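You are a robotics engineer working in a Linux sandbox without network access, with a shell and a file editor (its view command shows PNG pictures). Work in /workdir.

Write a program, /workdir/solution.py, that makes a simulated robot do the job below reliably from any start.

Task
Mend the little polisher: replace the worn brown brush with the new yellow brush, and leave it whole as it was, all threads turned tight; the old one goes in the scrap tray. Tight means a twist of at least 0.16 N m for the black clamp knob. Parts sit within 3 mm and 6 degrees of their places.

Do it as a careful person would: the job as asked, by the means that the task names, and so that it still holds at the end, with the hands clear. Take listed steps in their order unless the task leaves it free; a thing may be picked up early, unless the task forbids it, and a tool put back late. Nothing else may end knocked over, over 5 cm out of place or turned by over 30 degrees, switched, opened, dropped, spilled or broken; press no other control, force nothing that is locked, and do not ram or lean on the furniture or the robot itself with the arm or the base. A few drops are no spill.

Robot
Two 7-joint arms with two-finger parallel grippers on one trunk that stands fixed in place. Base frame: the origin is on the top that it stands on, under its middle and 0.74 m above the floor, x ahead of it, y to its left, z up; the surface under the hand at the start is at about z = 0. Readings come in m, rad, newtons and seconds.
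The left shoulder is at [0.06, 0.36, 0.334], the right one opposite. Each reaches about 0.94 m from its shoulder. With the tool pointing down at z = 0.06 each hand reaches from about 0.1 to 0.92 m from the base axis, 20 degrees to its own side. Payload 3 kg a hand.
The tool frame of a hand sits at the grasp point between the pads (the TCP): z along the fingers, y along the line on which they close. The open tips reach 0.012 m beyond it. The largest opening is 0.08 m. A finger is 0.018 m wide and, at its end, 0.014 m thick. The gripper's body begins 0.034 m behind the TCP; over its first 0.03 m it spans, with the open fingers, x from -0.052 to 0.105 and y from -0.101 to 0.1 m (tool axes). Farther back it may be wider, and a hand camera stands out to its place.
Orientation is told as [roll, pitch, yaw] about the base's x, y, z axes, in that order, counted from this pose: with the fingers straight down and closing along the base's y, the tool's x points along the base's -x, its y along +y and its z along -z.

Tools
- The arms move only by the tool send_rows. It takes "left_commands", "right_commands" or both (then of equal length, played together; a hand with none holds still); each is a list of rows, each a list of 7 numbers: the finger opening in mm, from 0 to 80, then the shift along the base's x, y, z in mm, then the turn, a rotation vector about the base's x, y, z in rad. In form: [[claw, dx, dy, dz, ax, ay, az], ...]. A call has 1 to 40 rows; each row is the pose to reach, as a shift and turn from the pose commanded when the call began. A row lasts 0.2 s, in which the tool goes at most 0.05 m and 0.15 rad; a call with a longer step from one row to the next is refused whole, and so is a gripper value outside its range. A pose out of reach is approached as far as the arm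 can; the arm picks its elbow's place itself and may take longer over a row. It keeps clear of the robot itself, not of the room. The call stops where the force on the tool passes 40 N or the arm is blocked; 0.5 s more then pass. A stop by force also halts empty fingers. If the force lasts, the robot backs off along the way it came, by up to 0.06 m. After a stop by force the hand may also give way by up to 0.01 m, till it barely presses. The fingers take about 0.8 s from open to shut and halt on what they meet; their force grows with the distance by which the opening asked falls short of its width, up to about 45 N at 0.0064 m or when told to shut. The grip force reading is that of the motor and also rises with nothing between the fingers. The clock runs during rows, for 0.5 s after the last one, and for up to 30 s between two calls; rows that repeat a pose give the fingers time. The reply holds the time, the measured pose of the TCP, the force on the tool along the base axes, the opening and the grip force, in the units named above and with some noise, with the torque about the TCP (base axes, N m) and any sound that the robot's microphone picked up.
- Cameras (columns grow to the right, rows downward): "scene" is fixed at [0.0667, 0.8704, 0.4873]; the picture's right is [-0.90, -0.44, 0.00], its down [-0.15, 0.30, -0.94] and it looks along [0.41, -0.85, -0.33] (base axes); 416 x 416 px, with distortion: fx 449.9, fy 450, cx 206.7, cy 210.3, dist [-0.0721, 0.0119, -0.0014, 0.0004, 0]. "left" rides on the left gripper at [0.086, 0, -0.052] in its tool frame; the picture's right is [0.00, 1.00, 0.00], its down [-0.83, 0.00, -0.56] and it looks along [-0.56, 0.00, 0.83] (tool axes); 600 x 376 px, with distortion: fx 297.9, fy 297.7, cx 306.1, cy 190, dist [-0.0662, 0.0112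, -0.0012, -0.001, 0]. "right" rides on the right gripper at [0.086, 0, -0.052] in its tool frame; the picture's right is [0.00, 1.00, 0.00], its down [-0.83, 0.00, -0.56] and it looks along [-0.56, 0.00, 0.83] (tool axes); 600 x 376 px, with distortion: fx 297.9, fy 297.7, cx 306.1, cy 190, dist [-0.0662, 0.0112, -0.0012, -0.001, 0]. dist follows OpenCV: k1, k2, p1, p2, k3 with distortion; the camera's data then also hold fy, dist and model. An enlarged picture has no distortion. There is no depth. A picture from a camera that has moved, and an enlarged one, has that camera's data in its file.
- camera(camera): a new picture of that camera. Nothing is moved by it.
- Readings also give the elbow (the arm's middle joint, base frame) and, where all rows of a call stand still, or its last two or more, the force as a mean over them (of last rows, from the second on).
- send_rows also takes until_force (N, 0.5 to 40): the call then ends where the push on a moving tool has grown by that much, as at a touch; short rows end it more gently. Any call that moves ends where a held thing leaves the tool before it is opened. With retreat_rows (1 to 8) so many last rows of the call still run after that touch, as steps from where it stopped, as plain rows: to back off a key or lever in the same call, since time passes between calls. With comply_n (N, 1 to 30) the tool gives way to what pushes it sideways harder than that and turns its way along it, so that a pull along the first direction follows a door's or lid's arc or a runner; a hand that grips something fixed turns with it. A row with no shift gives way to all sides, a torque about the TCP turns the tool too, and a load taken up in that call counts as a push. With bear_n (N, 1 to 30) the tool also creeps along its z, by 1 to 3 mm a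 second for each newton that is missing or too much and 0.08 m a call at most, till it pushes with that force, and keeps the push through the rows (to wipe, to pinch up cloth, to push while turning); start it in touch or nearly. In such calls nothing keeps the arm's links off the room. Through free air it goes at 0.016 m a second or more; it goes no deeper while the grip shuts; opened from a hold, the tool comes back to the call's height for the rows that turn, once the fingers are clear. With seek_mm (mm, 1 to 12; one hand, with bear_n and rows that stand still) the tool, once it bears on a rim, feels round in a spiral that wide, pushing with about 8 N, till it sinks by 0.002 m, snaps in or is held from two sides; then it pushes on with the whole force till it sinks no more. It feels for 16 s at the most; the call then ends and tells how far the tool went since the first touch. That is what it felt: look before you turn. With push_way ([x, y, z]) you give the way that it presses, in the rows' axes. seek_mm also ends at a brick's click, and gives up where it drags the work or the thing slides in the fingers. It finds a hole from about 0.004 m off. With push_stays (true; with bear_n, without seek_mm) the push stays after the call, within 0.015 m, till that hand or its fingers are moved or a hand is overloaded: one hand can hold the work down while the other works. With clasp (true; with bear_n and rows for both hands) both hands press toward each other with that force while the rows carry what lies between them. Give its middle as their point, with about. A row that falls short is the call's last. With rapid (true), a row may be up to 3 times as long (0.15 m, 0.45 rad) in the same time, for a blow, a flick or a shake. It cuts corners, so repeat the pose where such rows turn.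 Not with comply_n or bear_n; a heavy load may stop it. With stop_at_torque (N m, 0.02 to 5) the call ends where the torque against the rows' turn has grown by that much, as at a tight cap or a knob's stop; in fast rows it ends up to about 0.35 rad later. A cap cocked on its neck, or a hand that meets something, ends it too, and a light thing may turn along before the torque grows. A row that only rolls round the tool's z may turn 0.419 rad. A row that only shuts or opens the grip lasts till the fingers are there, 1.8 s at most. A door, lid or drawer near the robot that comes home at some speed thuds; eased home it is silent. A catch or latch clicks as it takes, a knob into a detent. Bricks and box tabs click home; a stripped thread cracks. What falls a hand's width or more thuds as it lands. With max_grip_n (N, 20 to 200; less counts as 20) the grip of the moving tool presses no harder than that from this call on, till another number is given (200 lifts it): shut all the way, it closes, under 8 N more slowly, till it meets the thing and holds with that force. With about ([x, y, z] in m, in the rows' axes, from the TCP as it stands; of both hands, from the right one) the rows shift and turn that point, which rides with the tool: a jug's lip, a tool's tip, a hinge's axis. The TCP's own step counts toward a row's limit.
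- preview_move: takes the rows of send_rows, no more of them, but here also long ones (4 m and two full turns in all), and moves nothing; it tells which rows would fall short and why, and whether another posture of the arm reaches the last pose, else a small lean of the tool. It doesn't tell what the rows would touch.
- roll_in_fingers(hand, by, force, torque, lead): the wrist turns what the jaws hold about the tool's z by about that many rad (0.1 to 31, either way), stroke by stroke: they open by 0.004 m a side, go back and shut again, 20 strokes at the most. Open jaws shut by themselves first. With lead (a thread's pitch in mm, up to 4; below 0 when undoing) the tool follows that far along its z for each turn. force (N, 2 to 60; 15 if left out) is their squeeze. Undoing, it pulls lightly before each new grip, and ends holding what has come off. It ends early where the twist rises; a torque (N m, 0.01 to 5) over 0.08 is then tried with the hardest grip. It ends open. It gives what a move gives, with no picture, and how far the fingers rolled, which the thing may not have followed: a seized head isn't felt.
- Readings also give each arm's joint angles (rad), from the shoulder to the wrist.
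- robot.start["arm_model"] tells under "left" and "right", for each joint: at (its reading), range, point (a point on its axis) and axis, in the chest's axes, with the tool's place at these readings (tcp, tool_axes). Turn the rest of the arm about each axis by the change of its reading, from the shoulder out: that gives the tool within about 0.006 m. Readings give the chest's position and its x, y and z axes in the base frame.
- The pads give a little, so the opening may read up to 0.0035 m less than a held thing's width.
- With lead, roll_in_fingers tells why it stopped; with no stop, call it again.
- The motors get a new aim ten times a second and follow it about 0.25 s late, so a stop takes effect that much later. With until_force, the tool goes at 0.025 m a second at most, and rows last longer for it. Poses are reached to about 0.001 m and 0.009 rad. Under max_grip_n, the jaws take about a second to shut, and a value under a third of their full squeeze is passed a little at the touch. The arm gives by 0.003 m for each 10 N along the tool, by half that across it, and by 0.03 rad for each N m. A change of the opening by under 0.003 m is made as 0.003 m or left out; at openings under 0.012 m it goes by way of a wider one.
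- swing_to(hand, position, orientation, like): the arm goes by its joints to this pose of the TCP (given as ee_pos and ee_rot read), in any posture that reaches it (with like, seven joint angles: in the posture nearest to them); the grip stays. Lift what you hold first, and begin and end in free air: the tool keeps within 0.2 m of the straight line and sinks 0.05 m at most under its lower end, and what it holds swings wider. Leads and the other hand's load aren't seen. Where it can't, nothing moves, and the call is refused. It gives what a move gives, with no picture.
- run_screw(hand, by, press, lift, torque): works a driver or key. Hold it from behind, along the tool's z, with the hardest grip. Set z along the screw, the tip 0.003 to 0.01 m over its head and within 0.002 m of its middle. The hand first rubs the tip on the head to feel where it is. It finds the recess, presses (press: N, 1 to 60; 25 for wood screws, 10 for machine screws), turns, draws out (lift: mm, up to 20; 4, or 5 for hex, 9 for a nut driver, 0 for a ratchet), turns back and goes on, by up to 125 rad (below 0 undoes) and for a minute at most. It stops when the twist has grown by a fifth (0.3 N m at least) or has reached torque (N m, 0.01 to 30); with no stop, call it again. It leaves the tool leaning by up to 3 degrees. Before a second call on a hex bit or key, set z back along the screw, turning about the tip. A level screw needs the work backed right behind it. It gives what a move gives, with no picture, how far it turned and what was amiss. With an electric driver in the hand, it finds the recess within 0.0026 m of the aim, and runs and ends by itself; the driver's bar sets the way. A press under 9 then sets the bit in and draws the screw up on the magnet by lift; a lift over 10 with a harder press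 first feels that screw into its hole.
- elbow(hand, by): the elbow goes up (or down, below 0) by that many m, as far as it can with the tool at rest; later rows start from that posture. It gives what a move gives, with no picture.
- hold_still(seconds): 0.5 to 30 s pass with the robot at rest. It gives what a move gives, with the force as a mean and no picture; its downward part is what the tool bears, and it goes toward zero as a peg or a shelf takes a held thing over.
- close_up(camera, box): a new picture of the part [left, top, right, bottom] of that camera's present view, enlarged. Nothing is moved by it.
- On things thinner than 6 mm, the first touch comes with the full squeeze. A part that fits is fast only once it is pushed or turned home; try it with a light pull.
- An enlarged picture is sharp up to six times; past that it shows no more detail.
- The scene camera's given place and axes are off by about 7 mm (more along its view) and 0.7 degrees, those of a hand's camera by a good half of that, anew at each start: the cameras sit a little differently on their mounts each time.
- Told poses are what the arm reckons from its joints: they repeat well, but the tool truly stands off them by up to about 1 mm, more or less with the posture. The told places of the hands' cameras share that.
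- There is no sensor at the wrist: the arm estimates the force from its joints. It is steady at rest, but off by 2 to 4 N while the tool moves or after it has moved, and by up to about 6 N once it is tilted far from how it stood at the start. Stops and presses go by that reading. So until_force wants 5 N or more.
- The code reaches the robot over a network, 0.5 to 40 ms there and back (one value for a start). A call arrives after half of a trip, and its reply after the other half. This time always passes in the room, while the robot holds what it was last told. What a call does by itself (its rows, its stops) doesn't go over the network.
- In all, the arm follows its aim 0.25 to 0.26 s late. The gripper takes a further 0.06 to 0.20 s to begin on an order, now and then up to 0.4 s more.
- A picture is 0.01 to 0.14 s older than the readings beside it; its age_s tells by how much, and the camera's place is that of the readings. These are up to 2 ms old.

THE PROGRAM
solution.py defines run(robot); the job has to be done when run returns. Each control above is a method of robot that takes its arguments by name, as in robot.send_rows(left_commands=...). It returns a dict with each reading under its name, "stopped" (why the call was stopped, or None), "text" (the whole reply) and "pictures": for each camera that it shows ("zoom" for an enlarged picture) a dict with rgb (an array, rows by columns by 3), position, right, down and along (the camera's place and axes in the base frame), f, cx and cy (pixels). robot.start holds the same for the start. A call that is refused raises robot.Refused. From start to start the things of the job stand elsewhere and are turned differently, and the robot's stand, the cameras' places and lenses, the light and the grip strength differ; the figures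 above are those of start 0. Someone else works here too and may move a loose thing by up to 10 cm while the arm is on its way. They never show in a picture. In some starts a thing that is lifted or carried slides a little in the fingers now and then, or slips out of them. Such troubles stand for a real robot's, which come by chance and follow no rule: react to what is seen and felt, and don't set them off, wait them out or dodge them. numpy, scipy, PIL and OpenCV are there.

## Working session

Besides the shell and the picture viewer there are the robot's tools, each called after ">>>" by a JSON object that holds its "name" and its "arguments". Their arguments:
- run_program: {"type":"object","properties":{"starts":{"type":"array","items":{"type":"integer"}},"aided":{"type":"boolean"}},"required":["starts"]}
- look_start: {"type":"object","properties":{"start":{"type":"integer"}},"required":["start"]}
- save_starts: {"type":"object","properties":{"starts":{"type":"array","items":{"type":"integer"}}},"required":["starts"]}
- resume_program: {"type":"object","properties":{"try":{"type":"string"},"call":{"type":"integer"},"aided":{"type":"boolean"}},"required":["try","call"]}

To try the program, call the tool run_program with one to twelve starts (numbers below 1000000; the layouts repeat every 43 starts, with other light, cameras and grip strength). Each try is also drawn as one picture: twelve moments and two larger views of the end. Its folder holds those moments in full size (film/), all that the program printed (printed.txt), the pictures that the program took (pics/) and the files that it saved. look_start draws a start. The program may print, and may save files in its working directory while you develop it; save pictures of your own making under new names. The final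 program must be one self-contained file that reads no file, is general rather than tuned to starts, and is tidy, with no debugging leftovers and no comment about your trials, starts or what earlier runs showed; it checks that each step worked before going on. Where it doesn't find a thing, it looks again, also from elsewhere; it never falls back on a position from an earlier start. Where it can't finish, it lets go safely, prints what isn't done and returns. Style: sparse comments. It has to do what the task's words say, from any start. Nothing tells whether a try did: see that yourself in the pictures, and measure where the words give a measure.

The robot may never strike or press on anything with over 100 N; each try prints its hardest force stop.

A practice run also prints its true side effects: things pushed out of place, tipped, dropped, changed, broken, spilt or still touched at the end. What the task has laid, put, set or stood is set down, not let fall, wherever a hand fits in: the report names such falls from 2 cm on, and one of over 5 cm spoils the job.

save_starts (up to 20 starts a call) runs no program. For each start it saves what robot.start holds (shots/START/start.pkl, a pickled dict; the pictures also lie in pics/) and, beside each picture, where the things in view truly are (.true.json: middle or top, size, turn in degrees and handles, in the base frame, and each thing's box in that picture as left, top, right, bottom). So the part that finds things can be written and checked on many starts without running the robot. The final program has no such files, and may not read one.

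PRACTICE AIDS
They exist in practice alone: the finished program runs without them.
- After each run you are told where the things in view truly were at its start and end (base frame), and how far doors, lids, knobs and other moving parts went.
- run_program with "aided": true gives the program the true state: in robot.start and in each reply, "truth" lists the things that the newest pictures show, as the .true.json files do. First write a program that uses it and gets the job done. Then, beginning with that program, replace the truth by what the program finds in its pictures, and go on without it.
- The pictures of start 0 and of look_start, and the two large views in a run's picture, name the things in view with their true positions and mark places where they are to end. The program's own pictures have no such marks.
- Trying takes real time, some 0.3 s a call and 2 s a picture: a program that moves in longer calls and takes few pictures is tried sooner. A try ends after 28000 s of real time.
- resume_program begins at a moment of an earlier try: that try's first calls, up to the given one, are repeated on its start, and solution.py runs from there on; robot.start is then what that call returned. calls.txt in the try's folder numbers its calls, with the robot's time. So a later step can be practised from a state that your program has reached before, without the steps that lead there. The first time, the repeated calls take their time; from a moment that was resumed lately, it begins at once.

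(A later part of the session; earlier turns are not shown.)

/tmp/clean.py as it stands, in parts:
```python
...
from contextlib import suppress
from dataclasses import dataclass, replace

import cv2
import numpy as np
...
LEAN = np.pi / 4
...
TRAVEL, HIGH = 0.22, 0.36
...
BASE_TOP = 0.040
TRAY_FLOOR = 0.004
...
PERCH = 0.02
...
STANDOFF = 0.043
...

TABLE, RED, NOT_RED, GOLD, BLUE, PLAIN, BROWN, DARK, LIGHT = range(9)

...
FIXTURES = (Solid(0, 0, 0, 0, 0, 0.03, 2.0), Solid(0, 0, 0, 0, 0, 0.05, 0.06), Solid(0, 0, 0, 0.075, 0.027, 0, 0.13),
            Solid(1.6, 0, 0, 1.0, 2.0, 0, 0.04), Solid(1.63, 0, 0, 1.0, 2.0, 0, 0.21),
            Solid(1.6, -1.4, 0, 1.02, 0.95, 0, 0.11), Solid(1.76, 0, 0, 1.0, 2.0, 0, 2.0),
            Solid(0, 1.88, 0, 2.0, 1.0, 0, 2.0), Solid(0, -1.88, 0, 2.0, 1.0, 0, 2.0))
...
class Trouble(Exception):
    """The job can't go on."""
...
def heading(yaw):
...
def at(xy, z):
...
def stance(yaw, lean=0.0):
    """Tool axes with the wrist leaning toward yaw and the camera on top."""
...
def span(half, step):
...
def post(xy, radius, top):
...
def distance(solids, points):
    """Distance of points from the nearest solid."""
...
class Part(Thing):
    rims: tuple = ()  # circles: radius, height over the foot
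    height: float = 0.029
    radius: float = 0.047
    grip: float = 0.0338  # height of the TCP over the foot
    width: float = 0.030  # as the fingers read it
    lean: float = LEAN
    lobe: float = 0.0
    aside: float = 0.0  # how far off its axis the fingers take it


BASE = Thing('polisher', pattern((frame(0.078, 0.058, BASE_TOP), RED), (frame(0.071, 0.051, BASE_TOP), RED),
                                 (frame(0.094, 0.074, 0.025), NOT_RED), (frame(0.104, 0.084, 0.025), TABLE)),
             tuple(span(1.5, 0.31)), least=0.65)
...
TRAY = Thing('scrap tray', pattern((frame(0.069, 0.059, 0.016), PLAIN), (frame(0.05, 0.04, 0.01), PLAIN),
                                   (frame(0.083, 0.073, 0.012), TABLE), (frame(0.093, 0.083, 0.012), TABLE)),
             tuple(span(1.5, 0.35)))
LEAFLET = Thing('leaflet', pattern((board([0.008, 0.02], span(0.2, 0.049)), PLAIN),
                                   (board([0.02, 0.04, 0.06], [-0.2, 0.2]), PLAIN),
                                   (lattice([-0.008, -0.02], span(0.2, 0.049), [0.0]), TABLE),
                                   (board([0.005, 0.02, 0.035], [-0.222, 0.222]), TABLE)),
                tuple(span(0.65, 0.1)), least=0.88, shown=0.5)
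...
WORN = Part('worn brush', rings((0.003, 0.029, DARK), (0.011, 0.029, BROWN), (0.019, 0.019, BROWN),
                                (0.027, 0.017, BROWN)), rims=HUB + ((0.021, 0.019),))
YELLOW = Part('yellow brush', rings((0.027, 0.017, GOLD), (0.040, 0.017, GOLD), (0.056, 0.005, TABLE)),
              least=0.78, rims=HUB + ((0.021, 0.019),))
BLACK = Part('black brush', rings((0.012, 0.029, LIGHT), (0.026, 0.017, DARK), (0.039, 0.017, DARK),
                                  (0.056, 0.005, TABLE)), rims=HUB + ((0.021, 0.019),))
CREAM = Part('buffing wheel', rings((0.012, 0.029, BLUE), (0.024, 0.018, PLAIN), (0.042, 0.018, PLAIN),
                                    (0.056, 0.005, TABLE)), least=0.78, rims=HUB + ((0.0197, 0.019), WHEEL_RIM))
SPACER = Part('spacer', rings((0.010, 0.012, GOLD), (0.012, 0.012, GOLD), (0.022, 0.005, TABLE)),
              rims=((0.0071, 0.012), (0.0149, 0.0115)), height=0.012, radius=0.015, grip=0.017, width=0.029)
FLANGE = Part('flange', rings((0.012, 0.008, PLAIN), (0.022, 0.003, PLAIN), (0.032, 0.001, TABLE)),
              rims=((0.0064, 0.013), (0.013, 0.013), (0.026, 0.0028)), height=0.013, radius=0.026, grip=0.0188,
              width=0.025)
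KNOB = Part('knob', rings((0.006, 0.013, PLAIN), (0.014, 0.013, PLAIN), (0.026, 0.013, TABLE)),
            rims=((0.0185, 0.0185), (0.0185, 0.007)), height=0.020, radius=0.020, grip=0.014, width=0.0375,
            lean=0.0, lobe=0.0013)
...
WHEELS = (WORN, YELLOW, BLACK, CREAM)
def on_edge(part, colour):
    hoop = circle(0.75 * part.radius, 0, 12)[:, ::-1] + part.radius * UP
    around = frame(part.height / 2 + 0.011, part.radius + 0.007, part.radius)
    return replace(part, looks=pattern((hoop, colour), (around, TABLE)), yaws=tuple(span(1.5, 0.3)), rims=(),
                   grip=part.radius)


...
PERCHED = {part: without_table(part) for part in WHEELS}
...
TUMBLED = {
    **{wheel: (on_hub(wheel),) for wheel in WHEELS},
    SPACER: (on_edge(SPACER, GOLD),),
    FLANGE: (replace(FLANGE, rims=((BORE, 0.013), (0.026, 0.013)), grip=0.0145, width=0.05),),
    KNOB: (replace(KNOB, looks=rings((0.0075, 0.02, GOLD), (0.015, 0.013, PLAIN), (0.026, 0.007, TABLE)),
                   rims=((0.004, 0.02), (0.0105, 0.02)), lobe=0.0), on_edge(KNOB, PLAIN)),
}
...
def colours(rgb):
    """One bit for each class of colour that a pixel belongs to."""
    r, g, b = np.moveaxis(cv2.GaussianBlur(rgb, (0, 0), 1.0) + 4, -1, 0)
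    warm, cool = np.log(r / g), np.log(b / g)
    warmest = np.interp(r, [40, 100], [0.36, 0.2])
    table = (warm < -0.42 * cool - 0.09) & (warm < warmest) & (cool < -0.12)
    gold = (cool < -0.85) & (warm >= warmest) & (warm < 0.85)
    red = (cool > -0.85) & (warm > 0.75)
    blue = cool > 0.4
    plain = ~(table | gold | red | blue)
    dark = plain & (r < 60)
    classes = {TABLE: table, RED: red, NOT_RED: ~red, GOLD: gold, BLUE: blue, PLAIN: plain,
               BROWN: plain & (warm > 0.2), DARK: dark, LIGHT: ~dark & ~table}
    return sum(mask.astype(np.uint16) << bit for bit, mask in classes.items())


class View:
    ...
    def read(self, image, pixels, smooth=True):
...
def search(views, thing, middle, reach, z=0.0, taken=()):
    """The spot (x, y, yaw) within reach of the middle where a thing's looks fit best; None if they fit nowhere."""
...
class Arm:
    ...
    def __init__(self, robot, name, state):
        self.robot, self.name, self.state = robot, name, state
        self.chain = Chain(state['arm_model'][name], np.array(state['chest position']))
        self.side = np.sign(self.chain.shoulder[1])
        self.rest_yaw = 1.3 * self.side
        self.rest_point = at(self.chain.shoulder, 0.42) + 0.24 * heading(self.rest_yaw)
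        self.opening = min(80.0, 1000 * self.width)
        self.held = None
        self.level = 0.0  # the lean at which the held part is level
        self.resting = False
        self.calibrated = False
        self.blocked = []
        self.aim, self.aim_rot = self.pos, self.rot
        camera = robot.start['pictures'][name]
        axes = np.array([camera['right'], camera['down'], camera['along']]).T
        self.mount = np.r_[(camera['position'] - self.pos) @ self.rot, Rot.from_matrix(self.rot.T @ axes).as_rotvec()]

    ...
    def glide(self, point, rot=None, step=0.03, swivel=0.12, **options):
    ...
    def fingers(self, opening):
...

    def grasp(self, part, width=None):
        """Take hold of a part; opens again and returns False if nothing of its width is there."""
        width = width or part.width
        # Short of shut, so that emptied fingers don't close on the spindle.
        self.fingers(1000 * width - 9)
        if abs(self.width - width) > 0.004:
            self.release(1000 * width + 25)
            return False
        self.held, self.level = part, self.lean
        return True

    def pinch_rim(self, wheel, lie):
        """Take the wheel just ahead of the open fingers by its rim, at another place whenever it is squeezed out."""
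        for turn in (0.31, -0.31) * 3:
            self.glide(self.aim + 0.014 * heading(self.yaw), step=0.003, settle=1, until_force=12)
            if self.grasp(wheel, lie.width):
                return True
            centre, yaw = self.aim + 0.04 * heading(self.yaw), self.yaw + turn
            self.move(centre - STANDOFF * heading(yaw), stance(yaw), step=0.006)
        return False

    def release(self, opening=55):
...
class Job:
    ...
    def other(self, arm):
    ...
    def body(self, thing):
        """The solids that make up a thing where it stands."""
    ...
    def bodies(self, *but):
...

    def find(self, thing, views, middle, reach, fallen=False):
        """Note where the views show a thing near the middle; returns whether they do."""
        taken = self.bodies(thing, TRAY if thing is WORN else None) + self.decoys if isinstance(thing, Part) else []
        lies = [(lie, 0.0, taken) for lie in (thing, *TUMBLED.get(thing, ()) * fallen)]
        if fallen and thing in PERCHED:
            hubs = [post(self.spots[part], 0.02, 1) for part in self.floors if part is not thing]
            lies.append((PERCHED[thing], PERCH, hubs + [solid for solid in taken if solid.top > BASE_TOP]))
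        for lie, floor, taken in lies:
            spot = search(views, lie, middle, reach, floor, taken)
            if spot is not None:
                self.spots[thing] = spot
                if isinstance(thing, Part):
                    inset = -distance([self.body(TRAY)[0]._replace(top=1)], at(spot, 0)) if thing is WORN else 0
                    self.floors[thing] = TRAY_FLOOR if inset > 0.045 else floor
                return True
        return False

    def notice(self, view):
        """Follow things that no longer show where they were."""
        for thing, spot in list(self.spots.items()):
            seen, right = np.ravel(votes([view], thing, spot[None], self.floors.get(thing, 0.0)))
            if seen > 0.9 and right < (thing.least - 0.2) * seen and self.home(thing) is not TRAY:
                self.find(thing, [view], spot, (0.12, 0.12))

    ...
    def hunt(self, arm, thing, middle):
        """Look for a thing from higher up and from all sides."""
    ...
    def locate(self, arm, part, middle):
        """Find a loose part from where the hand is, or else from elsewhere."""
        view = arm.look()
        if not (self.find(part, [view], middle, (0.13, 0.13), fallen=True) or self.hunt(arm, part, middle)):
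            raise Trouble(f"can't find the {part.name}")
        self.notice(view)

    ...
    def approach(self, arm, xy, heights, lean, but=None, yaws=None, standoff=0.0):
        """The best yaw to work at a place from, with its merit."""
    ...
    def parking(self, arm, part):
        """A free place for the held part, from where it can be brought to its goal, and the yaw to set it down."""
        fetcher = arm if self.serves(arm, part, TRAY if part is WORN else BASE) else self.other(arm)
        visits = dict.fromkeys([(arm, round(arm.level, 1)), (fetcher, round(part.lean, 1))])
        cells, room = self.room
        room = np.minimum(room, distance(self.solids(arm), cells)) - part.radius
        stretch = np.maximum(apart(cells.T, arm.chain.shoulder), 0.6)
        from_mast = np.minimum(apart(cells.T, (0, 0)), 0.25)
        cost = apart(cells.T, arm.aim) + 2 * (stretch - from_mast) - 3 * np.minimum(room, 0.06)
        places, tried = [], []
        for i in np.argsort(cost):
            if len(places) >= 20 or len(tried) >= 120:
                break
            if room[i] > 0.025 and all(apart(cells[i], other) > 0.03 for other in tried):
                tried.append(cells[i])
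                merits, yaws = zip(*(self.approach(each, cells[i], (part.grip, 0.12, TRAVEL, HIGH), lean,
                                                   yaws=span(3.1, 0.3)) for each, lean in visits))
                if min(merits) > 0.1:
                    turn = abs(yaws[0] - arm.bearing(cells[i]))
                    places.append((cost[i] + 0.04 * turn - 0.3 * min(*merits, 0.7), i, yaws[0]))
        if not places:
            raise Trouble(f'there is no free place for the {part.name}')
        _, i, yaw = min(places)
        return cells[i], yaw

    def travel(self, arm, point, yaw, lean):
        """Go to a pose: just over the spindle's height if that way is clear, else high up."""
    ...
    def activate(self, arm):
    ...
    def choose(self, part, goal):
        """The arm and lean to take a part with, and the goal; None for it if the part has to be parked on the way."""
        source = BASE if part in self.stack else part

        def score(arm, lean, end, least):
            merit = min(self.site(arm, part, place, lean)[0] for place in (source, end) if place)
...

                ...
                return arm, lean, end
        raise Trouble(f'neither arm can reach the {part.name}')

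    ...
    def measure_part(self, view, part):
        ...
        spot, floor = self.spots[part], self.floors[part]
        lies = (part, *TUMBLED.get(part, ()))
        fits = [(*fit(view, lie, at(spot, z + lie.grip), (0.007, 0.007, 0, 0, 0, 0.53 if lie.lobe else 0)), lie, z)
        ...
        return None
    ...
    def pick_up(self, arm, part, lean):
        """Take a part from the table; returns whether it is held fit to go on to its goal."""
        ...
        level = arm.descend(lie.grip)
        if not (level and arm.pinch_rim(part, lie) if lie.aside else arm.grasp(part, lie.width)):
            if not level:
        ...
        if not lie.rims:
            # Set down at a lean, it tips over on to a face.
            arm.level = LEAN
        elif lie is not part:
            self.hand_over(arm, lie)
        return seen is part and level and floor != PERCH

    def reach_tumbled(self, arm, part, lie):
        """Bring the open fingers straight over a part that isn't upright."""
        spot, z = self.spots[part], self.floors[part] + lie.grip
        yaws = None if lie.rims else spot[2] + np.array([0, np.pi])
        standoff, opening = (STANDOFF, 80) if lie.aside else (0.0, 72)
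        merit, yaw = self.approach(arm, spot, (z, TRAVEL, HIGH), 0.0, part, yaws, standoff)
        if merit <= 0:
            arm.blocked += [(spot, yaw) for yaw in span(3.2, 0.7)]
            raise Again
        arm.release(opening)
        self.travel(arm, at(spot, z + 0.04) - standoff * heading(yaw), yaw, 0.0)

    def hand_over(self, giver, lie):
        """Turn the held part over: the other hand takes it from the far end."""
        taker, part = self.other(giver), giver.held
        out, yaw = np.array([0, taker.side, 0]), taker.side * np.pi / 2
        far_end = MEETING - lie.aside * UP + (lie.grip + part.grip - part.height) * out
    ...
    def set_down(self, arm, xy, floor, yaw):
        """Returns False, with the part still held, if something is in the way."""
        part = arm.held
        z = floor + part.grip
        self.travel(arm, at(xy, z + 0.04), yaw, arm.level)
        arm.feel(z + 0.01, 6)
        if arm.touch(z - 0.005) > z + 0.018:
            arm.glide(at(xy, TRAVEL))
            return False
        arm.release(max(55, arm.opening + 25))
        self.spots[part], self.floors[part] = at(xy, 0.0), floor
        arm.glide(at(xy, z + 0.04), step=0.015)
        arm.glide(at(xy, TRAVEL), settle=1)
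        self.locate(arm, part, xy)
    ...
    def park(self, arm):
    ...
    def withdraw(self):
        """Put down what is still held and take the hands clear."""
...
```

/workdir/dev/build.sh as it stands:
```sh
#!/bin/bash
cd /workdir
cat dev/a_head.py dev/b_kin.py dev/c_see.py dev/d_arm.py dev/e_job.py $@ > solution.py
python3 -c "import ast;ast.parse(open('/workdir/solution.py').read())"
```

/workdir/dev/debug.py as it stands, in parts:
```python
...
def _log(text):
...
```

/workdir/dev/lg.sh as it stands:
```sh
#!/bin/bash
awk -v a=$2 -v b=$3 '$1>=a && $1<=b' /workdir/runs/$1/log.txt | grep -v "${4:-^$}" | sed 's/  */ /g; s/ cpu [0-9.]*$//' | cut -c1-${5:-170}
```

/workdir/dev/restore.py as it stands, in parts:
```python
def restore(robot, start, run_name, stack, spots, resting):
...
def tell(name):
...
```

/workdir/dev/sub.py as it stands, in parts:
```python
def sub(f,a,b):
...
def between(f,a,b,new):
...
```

View /tmp/m.png

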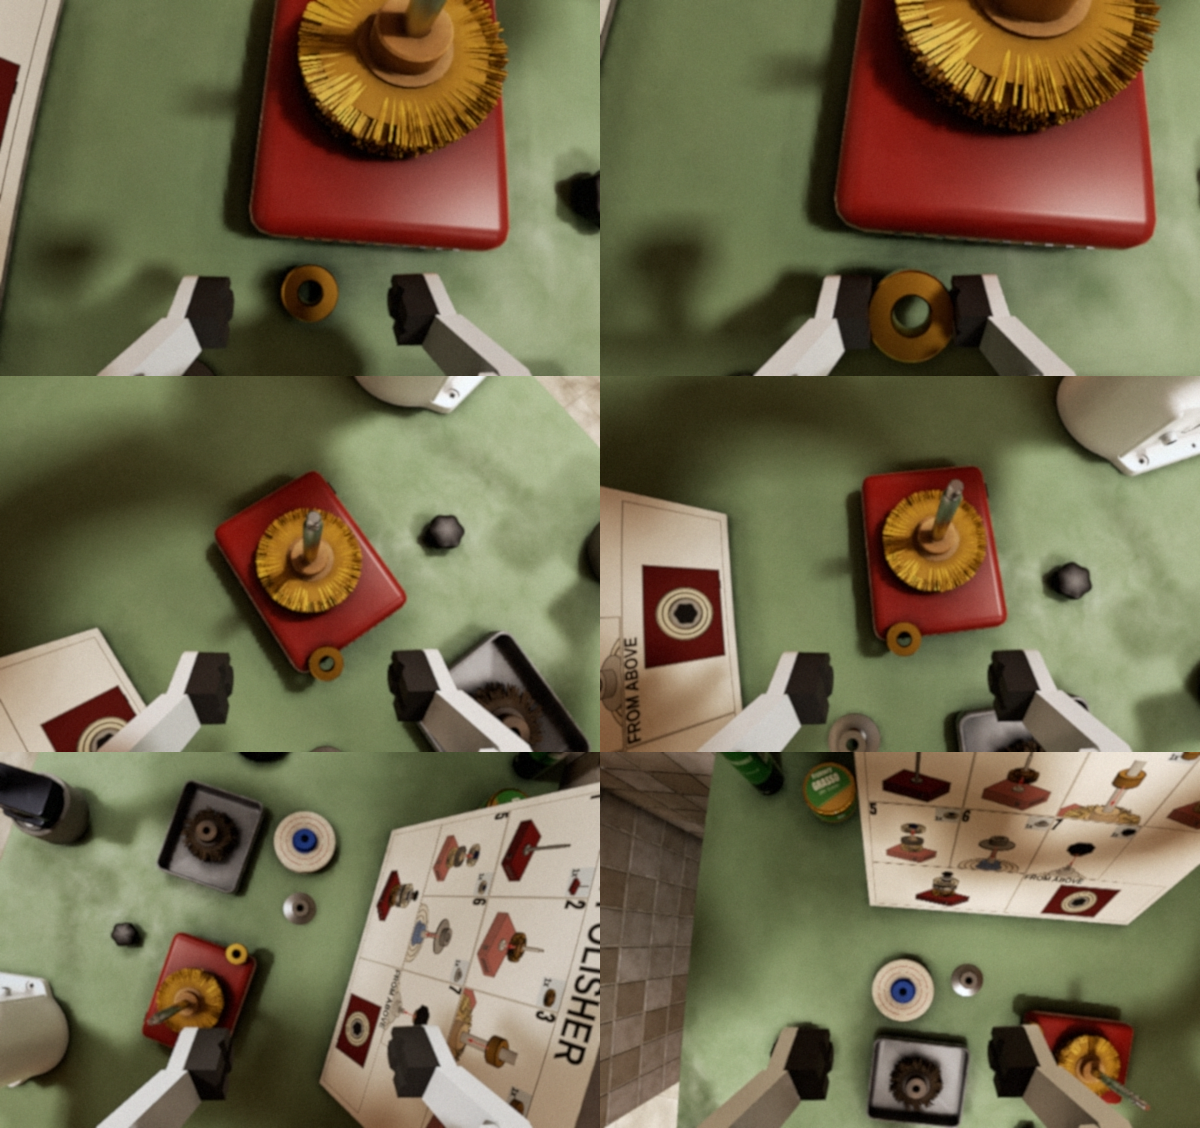

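```bash
cd /workdir && mkdir -p dev/bak3 && cp dev/[a-e]_*.py dev/bak3/ && cp /tmp/clean.py dev/bak3/clean.py && cat dev/sub.py && cat > /tmp/ed.py <<'EOF'
exec(open('/workdir/dev/sub.py').read())
A,C,D,E=('a_head.py','c_see.py','d_arm.py','e_job.py')
sub(A,"from dataclasses import dataclass, replace\n","from dataclasses import dataclass, replace\nfrom itertools import product\n")
sub(A,"TABLE, RED, NOT_RED, GOLD, BLUE, PLAIN, BROWN, DARK, LIGHT = range(9)","TABLE, RED, NOT_RED, GROUND, GOLD, BLUE, PLAIN, BROWN, DARK, LIGHT = range(10)")
sub(A,"    aside: float = 0.0  # how far off its axis the fingers take it\n","    aside: float = 0.0  # how far off its axis the fingers take it\n    leeway: float = 0.0  # how much narrower it is from other sides\n")
sub(A,"(0.012, 0.012, GOLD), (0.022, 0.005, TABLE))","(0.012, 0.012, GOLD), (0.022, 0.005, GROUND))")
sub(A,"(0.032, 0.001, TABLE))","(0.032, 0.001, GROUND))")
sub(A,"(0.026, 0.013, TABLE))","(0.026, 0.013, GROUND))")
sub(A,"""(around, TABLE)), yaws=tuple(span(1.5, 0.3)), rims=(),
                   grip=part.radius)""","""(around, GROUND)), yaws=tuple(span(1.5, 0.3)), rims=(),
                   grip=max(part.radius, part.grip), leeway=part.width - part.height)""")
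sub(A,"grip=0.0145, width=0.05)","grip=0.0165, width=0.05)")
sub(A,"(0.026, 0.007, TABLE)),","(0.026, 0.007, GROUND)),")
sub(A,"(0.0105, 0.02)), lobe=0.0)","(0.0105, 0.02)), grip=0.0165, lobe=0.0)")
sub(C,"""{TABLE: table, RED: red, NOT_RED: ~red, GOLD: gold,""","""{TABLE: table, RED: red, NOT_RED: ~red, GROUND: table | red, GOLD: gold,""")
sub(D,"""        self.held = None
        self.level = 0.0""","""        self.held = None
        self.lie = None  # how the held part lay when it was taken
        self.level = 0.0""")
between(D,"    def grasp(self","    def pinch_rim",'''    def grasp(self, part, lie=None):
        """Take hold of a part; opens again and returns False if nothing of its width is there."""
        lie = lie or part
        # Short of shut, so that emptied fingers don't close on the spindle.
        self.fingers(1000 * (lie.width - lie.leeway) - 9)
        if not -lie.leeway - 0.004 <= self.width - lie.width <= 0.004:
            self.release(1000 * lie.width + 25)
            return False
        self.held, self.lie, self.level = part, lie, self.lean
        return True

''')
sub(D,"self.grasp(wheel, lie.width)","self.grasp(wheel, lie)")
sub(D,"STANDOFF * heading(yaw), stance(yaw), step","STANDOFF * heading(yaw), stance(yaw, self.lean), step")
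between(E,"    def find(self","    def notice",'''    def lies(self, thing, fallen):
        """How a thing may lie, each with the height of its floor and the solids that it can't be in."""
        if not isinstance(thing, Part):
            return [(thing, 0.0, [])]
        taken = [*FIXTURES, *self.bodies(thing, TRAY if thing is WORN else None), *self.decoys]
        if not fallen:
            return [(thing, 0.0, taken)]
        ways = (thing, *TUMBLED[thing])
        on_table = [(lie, 0.0, taken) for lie in ways]
        tall = [solid for solid in taken if solid.top > BASE_TOP]
        tall += [post(self.spots[part], 0.02, 1) for part in self.floors if part is not thing]
        if thing in WHEELS:
            return on_table + [(PERCHED[thing], PERCH, tall)]
        return [(lie, BASE_TOP, tall) for lie in ways] + on_table

    def inset(self, spot, thing):
        return -distance([self.body(thing)[0]._replace(top=1)], at(spot, 0))

    def find(self, thing, views, middle, reach, fallen=False):
        """Note where the views show a thing near the middle; returns whether they do."""
        for lie, floor, taken in self.lies(thing, fallen):
            spot = search(views, lie, middle, reach, floor, taken)
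            if spot is not None and (floor != BASE_TOP or self.inset(spot, BASE) > 0):
                self.spots[thing] = spot
                if isinstance(thing, Part):
                    self.floors[thing] = TRAY_FLOOR if thing is WORN and self.inset(spot, TRAY) > 0.045 else floor
                return True
        return False

''')
sub(E,"""        if not (self.find(part, [view], middle, (0.13, 0.13), fallen=True) or self.hunt(arm, part, middle)):
""","""        if not (self.find(part, [view], middle, (0.13, 0.13), fallen=True)
                or any(self.hunt(each, part, middle) for each in (arm, self.other(arm)))):
""")
sub(E,"""(fetcher, round(part.lean, 1))])""","""(fetcher, round(part.lean, 1) if arm.lie is part else 0.0)])""")
sub(E,"""        raise Trouble(f'neither arm can reach the {part.name}')""","""        if source is part:
            # It may be something else that only looks like the part.
            self.decoys.append(post(self.spots[part], 0.02, 1))
            if any(self.hunt(arm, part, self.spots[part]) for arm in self.arms):
                raise Again
        raise Trouble(f'neither arm can reach the {part.name}')""")
sub(E,"lies = (part, *TUMBLED.get(part, ()))","lies = (part, *TUMBLED[part])")
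sub(E,"arm.grasp(part, lie.width)):","arm.grasp(part, lie)):")
sub(E,"""            # Set down at a lean, it tips over on to a face.
            arm.level = LEAN
        elif lie is not part:
""","""            # Set down at another lean, it tips over on to a face.
            arm.level = LEAN - arm.level
        elif lie is not part and arm.level < 0.1:
""")
between(E,"    def reach_tumbled","    def hand_over",'''    def reach_tumbled(self, arm, part, lie):
        """Bring the open fingers over a part that isn't upright, if possible from straight above."""
        spot, z = self.spots[part], self.floors[part] + lie.grip
        along_axis = [] if lie.rims else [spot[2] + np.array([0, np.pi])]
        standoff, opening = (STANDOFF, 80) if lie.aside else (0.0, 60)
        for least, yaws, lean in product((0, -0.2), [*along_axis, None], (0.0, LEAN, LEAN / 2)):
            merit, yaw = self.approach(arm, spot, (z, TRAVEL, HIGH), lean, part, yaws, standoff)
            if merit > least:
                arm.release(max(opening, 1000 * lie.width + 22))
                self.travel(arm, at(spot, z + 0.04) - standoff * heading(yaw), yaw, lean)
                return
        arm.blocked += [(spot, yaw) for yaw in span(3.2, 0.7)]
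        raise Again

''')
sub(E,"self.hand_over(arm, lie)","self.hand_over(arm)")
sub(E,"def hand_over(self, giver, lie):","def hand_over(self, giver):")
sub(E,"taker, part = self.other(giver), giver.held\n","taker, part, lie = self.other(giver), giver.held, giver.lie\n")
sub(E,"""        z = floor + part.grip
        self.travel(arm, at(xy, z + 0.04), yaw, arm.level)""","""        z, over = floor + arm.lie.grip, at(xy, 0) - arm.lie.aside * heading(yaw)
        self.travel(arm, at(over, z + 0.04), yaw, arm.level)""")
sub(E,"""            arm.glide(at(xy, TRAVEL))
            return False""","""            arm.glide(at(over, TRAVEL))
            return False""")
sub(E,"""        arm.glide(at(xy, z + 0.04), step=0.015)
        arm.glide(at(xy, TRAVEL), settle=1)""","""        arm.glide(at(over, z + 0.04), step=0.015)
        arm.glide(at(over, TRAVEL), settle=1)""")
sub(E,"""        standoff, opening = (STANDOFF, 80) if lie.aside else (0.0, 60)
""","""        standoff = STANDOFF if lie.aside else 0.0
""")
sub(E,"arm.release(max(opening, 1000 * lie.width + 22))","arm.release(1000 * lie.width + 25)")
EOF
python3 /tmp/ed.py && dev/build.sh && awk 'length>120' solution.py; grep -n "GROUND: table" -A2 solution.py
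```

```text
def sub(f,a,b):
    f='/workdir/dev/'+f if '/' not in f else f
    s=open(f).read(); assert s.count(a)==1,(f,a,s.count(a)); open(f,'w').write(s.replace(a,b))
def between(f,a,b,new):
    f='/workdir/dev/'+f
    s=open(f).read(); assert s.count(a)==1,(f,a,s.count(a)); i=s.index(a); j=s.index(b,i+1) if b else len(s); open(f,'w').write(s[:i]+new+s[j:])
303:    classes = {TABLE: table, RED: red, NOT_RED: ~red, GROUND: table | red, GOLD: gold, BLUE: blue, PLAIN: plain,
304-               BROWN: plain & (warm > 0.2), DARK: dark, LIGHT: ~dark & ~table}
305-    return sum(mask.astype(np.uint16) << bit for bit, mask in classes.items())
```

>>> {"name": "save_starts", "arguments": {"starts": [17214]}}

```text
shots/17214: start.pkl, pics/000_scene.true.json, pics/000_right.true.json, pics/000_left.true.json
```

```bash
cd /workdir && dev/lg.sh 056_start17214 0 432 "fit(" 150 | grep -E "find\(.*True|calibrate ->|bring" | tail -32; awk '$0 ~ /43[0-9]\.|42[0-9]\./' runs/056_start17214/calls.txt | cut -c1-120 | head; tail -3 runs/056_start17214/q.txt | cut -c1-50; grep "#24[0-5]" runs/056_start17214/q.txt | cut -c1-70
```

```text
 28.6 #22 find(polisher,(view2,view4,view5,view6),(0.3200,0),(0.3200,0.6800)) -> True spot=[ 0.2983,-0.0917, 0.981 ] err_mm=[-1.7 0.3]
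 28.6 #22 find(scrap tray,(view2,view4,view5,view6),(0.3200,0),(0.3200,0.6800)) -> True spot=[0.207 ,0.1349,1.5671] err_mm=[-3. -0.1]
 28.6 #22 find(leaflet,(view2,view4,view5,view6),(0.3200,0),(0.3200,0.6800)) -> True spot=[ 0.4573,-0.137 , 0.018 ] err_mm=[-98.7 -7. ]
 63.5 #42 find(yellow brush,(view2,view4,view5,view6,view7,view8,view9,view10),(0.3200,0),(0.3200,0.6800)) -> True spot=[ 0.0316,-0.1231, 0. ] err_mm=
 70.9 #45 find(polisher,(view11),[ 0.2983,-0.0917, 0.981 ],(0.1300,0.1300)) -> True spot=[ 0.2996,-0.0929, 0.984 ] err_mm=[-0.4 -0.9]
 75.2 #51 calibrate -> None spot=[ 0.2991,-0.0923, 0.984 ] err_mm=[-0.9 -0.3]
 91.7 #58 find(polisher,(view15),[ 0.2991,-0.0923, 0.984 ],(0.1300,0.1300)) -> True spot=[ 0.3002,-0.0945, 0.9877] err_mm=[ 0.2 -2.5]
 96.1 #64 calibrate -> None spot=[ 0.2996,-0.0926, 0.9877] err_mm=[-0.4 -0.6]
 96.1 #64 bring(knob,None)
 236.2 #149 find(knob,(view20),[0.35 ,0.075,0. ],(0.1300,0.1300)) -> True spot=[0.3499,0.0747,0. ] err_mm=[-0.1 -0.3]
 236.2 #149 bring(flange,None)
 267.7 #164 find(flange,(view22),[0.375,0.225,0. ],(0.1300,0.1300)) -> True spot=[0.3751,0.2248,0. ] err_mm=[-0.9 -0.2]
 267.7 #164 bring(buffing wheel,None)
 296.5 #179 find(buffing wheel,(view24),[0.275,0.325,0. ],(0.1300,0.1300)) -> True spot=[0.2749,0.3247,0. ] err_mm=[-0.1 -0.3]
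 296.5 #179 bring(black brush,None)
 326.9 #193 find(black brush,(view26),[ 0.2 ,-0.225, 0. ],(0.1300,0.1300)) -> True spot=[ 0.1997,-0.2252, 0. ] err_mm=[-0.3 0.8]
 326.9 #193 bring(spacer,None)
 358.7 #207 find(spacer,(view28),[0.45,0.15,0. ],(0.1300,0.1300)) -> True spot=[0.4499,0.1486,0. ] err_mm=[-0.1 -0.4]
 358.7 #207 bring(worn brush,scrap tray)
 382.4 #216 find(scrap tray,(view31),[0.207 ,0.1349,1.5671],(0.1300,0.1300)) -> True spot=[0.2071,0.1356,1.5514] err_mm=[-2.9 0.6]
 395.0 #224 find(worn brush,(view32),[0.2071,0.1356,1.5514],(0.1300,0.1300)) -> True spot=[0.208 ,0.1353,0. ] err_mm=[-0. 0.3]
 395.0 #224 bring(yellow brush,polisher)
 398.9 #226 find(yellow brush,(view33),[ 0.0316,-0.1231, 0. ],(0.1300,0.1300)) -> True spot=[ 0.0355,-0.1228, 0. ] err_mm=[-0.5 -0.8]
 430.1 #244 bring(spacer,polisher)
240 421.3 s send_rows
241 422.7 s send_rows
242 423.8 s send_rows
243 425.1 s send_rows
244 430.1 s send_rows
245 433.9 s send_rows
246 433.9 s camera
247 435.9 s send_rows
248 435.9 s camera
249 436.7 s send_rows
957.5 #557 send_ right [ 0.3  -0.09  0.36] yaw 0.3
960.7 #558 swing right [ 0.12 -0.59  0.42] yaw -1.
961.7 #559 send_ right [ 0.12 -0.59  0.42] yaw -1.
421.3 #240 send_ left [ 0.3  -0.09  0.08] yaw 0.72 q [0.3  0.5  0.62 2
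422.7 #241 send_ left [ 0.3  -0.09  0.08] yaw 0.72 q [0.3  0.51 0.61 2
423.8 #242 send_ left [ 0.3  -0.09  0.08] yaw 0.72 q [0.3  0.51 0.61 2
425.1 #243 send_ left [ 0.3  -0.09  0.08] yaw 0.72 q [0.3  0.51 0.61 2
430.1 #244 send_ left [ 0.3  -0.09  0.19] yaw 0.72 q [0.24 0.2  0.65 2
433.9 #245 send_ left [0.45 0.15 0.22] yaw 1.61 q [-0.04 -0.16  0.36  
```

```bash
cd /workdir && cat > dev/x14.py <<'EOF'


_FORCE = {'lean': False, 'skew': None}
_appr, _rt = Job.approach, Job.reach_tumbled


def _rt2(self, arm, part, lie):
    def appr(s, arm, xy, heights, lean, but=None, yaws=None, standoff=0.0):
        if _FORCE['lean'] and lean < 0.1:
            return -1, 0
        if _FORCE['skew'] is not None and yaws is not None:
            yaws = yaws + _FORCE['skew']
        return _appr(s, arm, xy, heights, lean, but, yaws, standoff)
    Job.approach = appr
    try:
        _rt(self, arm, part, lie)
    finally:
        Job.approach = _appr
        _FORCE.update(lean=False, skew=None)


Job.reach_tumbled = _rt2


def fetch(job, part, lean):
    arm = job.arms[0]
    job.activate(arm)
    for _ in range(4):
        with suppress(Again):
            job.pick_up(arm, part, lean)
            return arm


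def on_its_edge(job, part, xy, z=0.052):
    arm = fetch(job, part, 0.0)
    m, yaw = job.approach(arm, xy, (z, TRAVEL), 1.4)
    job.travel(arm, at(xy, z), yaw, 1.4)
    arm.release()
    arm.glide(at(xy, TRAVEL))
    job.travel(arm, at(xy, TRAVEL), job.approach(arm, xy, (TRAVEL,), LEAN)[1], LEAN)
    job.locate(arm, part, xy)
    tell(part.name)


def flipped(job, part, xy):
    arm = fetch(job, part, 0.0)
    lie = TUMBLED[part][0]
    arm.held, arm.lie = lie, part
    job.hand_over(arm)
    taker = job.other(arm)
    taker.held, taker.lie = part, lie
    job.activate(taker)
    job.set_down(taker, xy, 0.0, job.approach(taker, xy, (0.02, TRAVEL), 0.0)[1])
    tell(part.name)


def on_plate(job, part, u, v):
    arm = fetch(job, part, part.lean)
    x, y, a = job.spots[BASE]
    xy = at((x, y), 0) + u * heading(a) + v * heading(a + np.pi / 2)
    job.set_down(arm, xy, BASE_TOP, job.approach(arm, xy, (BASE_TOP + part.grip, 0.12, TRAVEL), part.lean)[1])
    tell(part.name)


def right_it(job, part, **force):
    _FORCE.update(force)
    for arm in job.arms:
        arm.blocked.clear()
    job.decoys = []
    for k in range(7):
        with suppress(Again):
            arm, lean, _ = job.choose(part, BASE)
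            ok = job.pick_up(arm, part, lean)
            job.park(next(a for a in job.arms if a.held))
            if ok:
                break
            tell(part.name)
    print('  rounds', k, force)
    tell(part.name)


def _run(robot):
    job = restore(robot, 17214, '056_start17214', [YELLOW], {BASE: (0.2996, -0.0926, 0.9877), TRAY: (0.207, 0.135, 1.56), LEAFLET: (0.4573, -0.137, 0.018),
        SPACER: (0.45, 0.149, 0), BLACK: (0.2, -0.225, 0), CREAM: (0.275, 0.325, 0), FLANGE: (0.375, 0.225, 0),
        KNOB: (0.35, 0.075, 0), WORN: (0.208, 0.135, 0)}, ('right',))
    job.arms[0].glide(at(job.arms[0].aim, TRAVEL))
    for name, step in STEPS:
        print('==', name)
        _log('== ' + name)
        try:
            step(job)
        except Trouble as e:
            print('TROUBLE', repr(e))
            job.withdraw()
    job.withdraw()
EOF
cat > /tmp/steps.py <<'EOF'


STEPS = [
    ('spacer edge, lean', lambda j: (on_its_edge(j, SPACER, (0.42, 0.40)), right_it(j, SPACER, lean=True))),
    ('spacer edge, skew 0.8', lambda j: (on_its_edge(j, SPACER, (0.42, 0.40)), right_it(j, SPACER, skew=0.8))),
    ('spacer edge, face lean', lambda j: (on_its_edge(j, SPACER, (0.42, 0.40)), right_it(j, SPACER, skew=1.5, lean=True))),
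    ('spacer plate', lambda j: (on_plate(j, SPACER, 0.068, 0.03), right_it(j, SPACER))),
    ('flange flipped lean', lambda j: (flipped(j, FLANGE, (0.36, 0.22)), right_it(j, FLANGE, lean=True))),
    ('flange plate', lambda j: (on_plate(j, FLANGE, 0.066, -0.042), right_it(j, FLANGE))),
    ('knob flipped lean', lambda j: (flipped(j, KNOB, (0.35, 0.075)), right_it(j, KNOB, lean=True))),
    ('knob plate', lambda j: (on_plate(j, KNOB, 0.068, 0.04), right_it(j, KNOB))),
]
EOF
dev/build.sh dev/debug.py dev/restore.py /tmp/steps.py dev/x14.py
```

```text
(no output)
```

>>> {"name": "resume_program", "arguments": {"try": "056_start17214", "call": 244, "aided": true}}

```text
start 17214: the program ran to its end; ended at 1350 s after 506 calls; force stops 1, the hardest at 40 N; side effects: none; picture: runs/058_start17214/film.png
truly, at the start (base frame, m): little polisher middle [0.3, -0.092, 0.085], turned -124.0 degrees; new yellow brush middle [0.036, -0.122, 0.015], turned 178.0 degrees; black shine brush middle [0.3, -0.092, 0.102], turned -124.0 degrees; cream buffing wheel middle [0.3, -0.092, 0.131], turned -124.0 degrees; steel flange middle [0.3, -0.092, 0.152], turned -124.0 degrees; black clamp knob middle [0.3, -0.092, 0.169], turned -124.0 degrees; worn brown brush middle [0.3, -0.092, 0.061], turned -124.0 degrees; scrap tray top [0.21, 0.135, 0.004], turned -90.0 degrees; polisher leaflet middle [0.556, -0.13, 0.133], turned -89.0 degrees; shoelace box middle [0.65, -0.58, 0.05], turned -97.0 degrees; waterproofing spray can middle [0.66, 0.43, 0.095], turned -90.0 degrees
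truly, at the end (base frame, m): 
== spacer edge, lean
spacer [0.423, 0.421, 0.014] tilt 90 yaw -72.0
spacer [0.449, 0.449, 0.014] tilt 90 yaw -72.0
spacer [0.45, 0.447, 0.006] tilt 0 yaw -71.0
  rounds 2 {'lean': True}
spacer [0.45, 0.451, 0.006] tilt 0 yaw -71.0
== spacer edge, skew 0.8
spacer [0.412, 0.444, 0.014] tilt 90 yaw 137.0
spacer [0.451, 0.446, 0.014] tilt 90 yaw 86.0
spacer [0.45, 0.446, 0.006] tilt 0 yaw 153.0
  rounds 2 {'skew': 0.8}
spacer [0.451, 0.451, 0.006] tilt 0 yaw 154.0
== spacer edge, face lean
spacer [0.418, 0.407, 0.006] tilt 180 yaw 104.0
  rounds 0 {'skew': 1.5, 'lean': True}
spacer [0.426, 0.4, 0.006] tilt 180 yaw 105.0
== spacer plate
spacer [0.313, -0.02, 0.046] tilt 180 yaw 103.0
spacer [0.45, 0.15, 0.006] tilt 180 yaw 100.0
  rounds 1 {}
spacer [0.45, 0.15, 0.006] tilt 180 yaw 60.0
== flange flipped lean
flange [0.376, 0.225, 0.007] tilt 0 yaw -175.0
flange [0.376, 0.225, 0.007] tilt 0 yaw -175.0
flange [0.376, 0.225, 0.007] tilt 0 yaw -175.0
  rounds 2 {'lean': True}
flange [0.376, 0.225, 0.007] tilt 0 yaw -175.0
== flange plate
flange [0.372, -0.059, 0.047] tilt 0 yaw -27.0
  rounds 6 {}
flange [0.373, -0.055, 0.047] tilt 0 yaw -44.0
== knob flipped lean
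knob [0.35, 0.075, 0.01] tilt 0 yaw 115.0
knob [0.35, 0.075, 0.01] tilt 0 yaw 115.0
TROUBLE Slip(<<run_path>.Arm object at 0x7fb5d4d9c440>)
== knob plate
02],
       [ 9.94976924e-03, -2.40208678e-02,  1.30000000e-02],
       [ 1.83847763e-02, -1.83847763e-02,  1.30000000e-02],
       [ 2.40208678e-02, -9.94976924e-03,  1.30000000e-02]]), array([64, 64, 64, 64, 64, 64, 64, 64, 64, 64, 64, 64, 64, 64, 64, 64, 64,
       64, 64, 64, 64, 64, 64, 64, 64, 64, 64, 64, 64, 64, 64, 64,  8,  8,
        8,  8,  8,  8,  8,  8,  8,  8,  8,  8,  8,  8,  8,  8],
      dtype=uint16)), yaws=(0.0,), least=0.85, shown=0.75, rims=((0.0185, 0.0185), (0.0185, 0.007)), height=0.02, radius=0.02, grip=0.014, width=0.0375, lean=0.0, lobe=0.0013, aside=0.0, leeway=0.0)

calls 506 pics 77 time 1349.5 cpu 29
```

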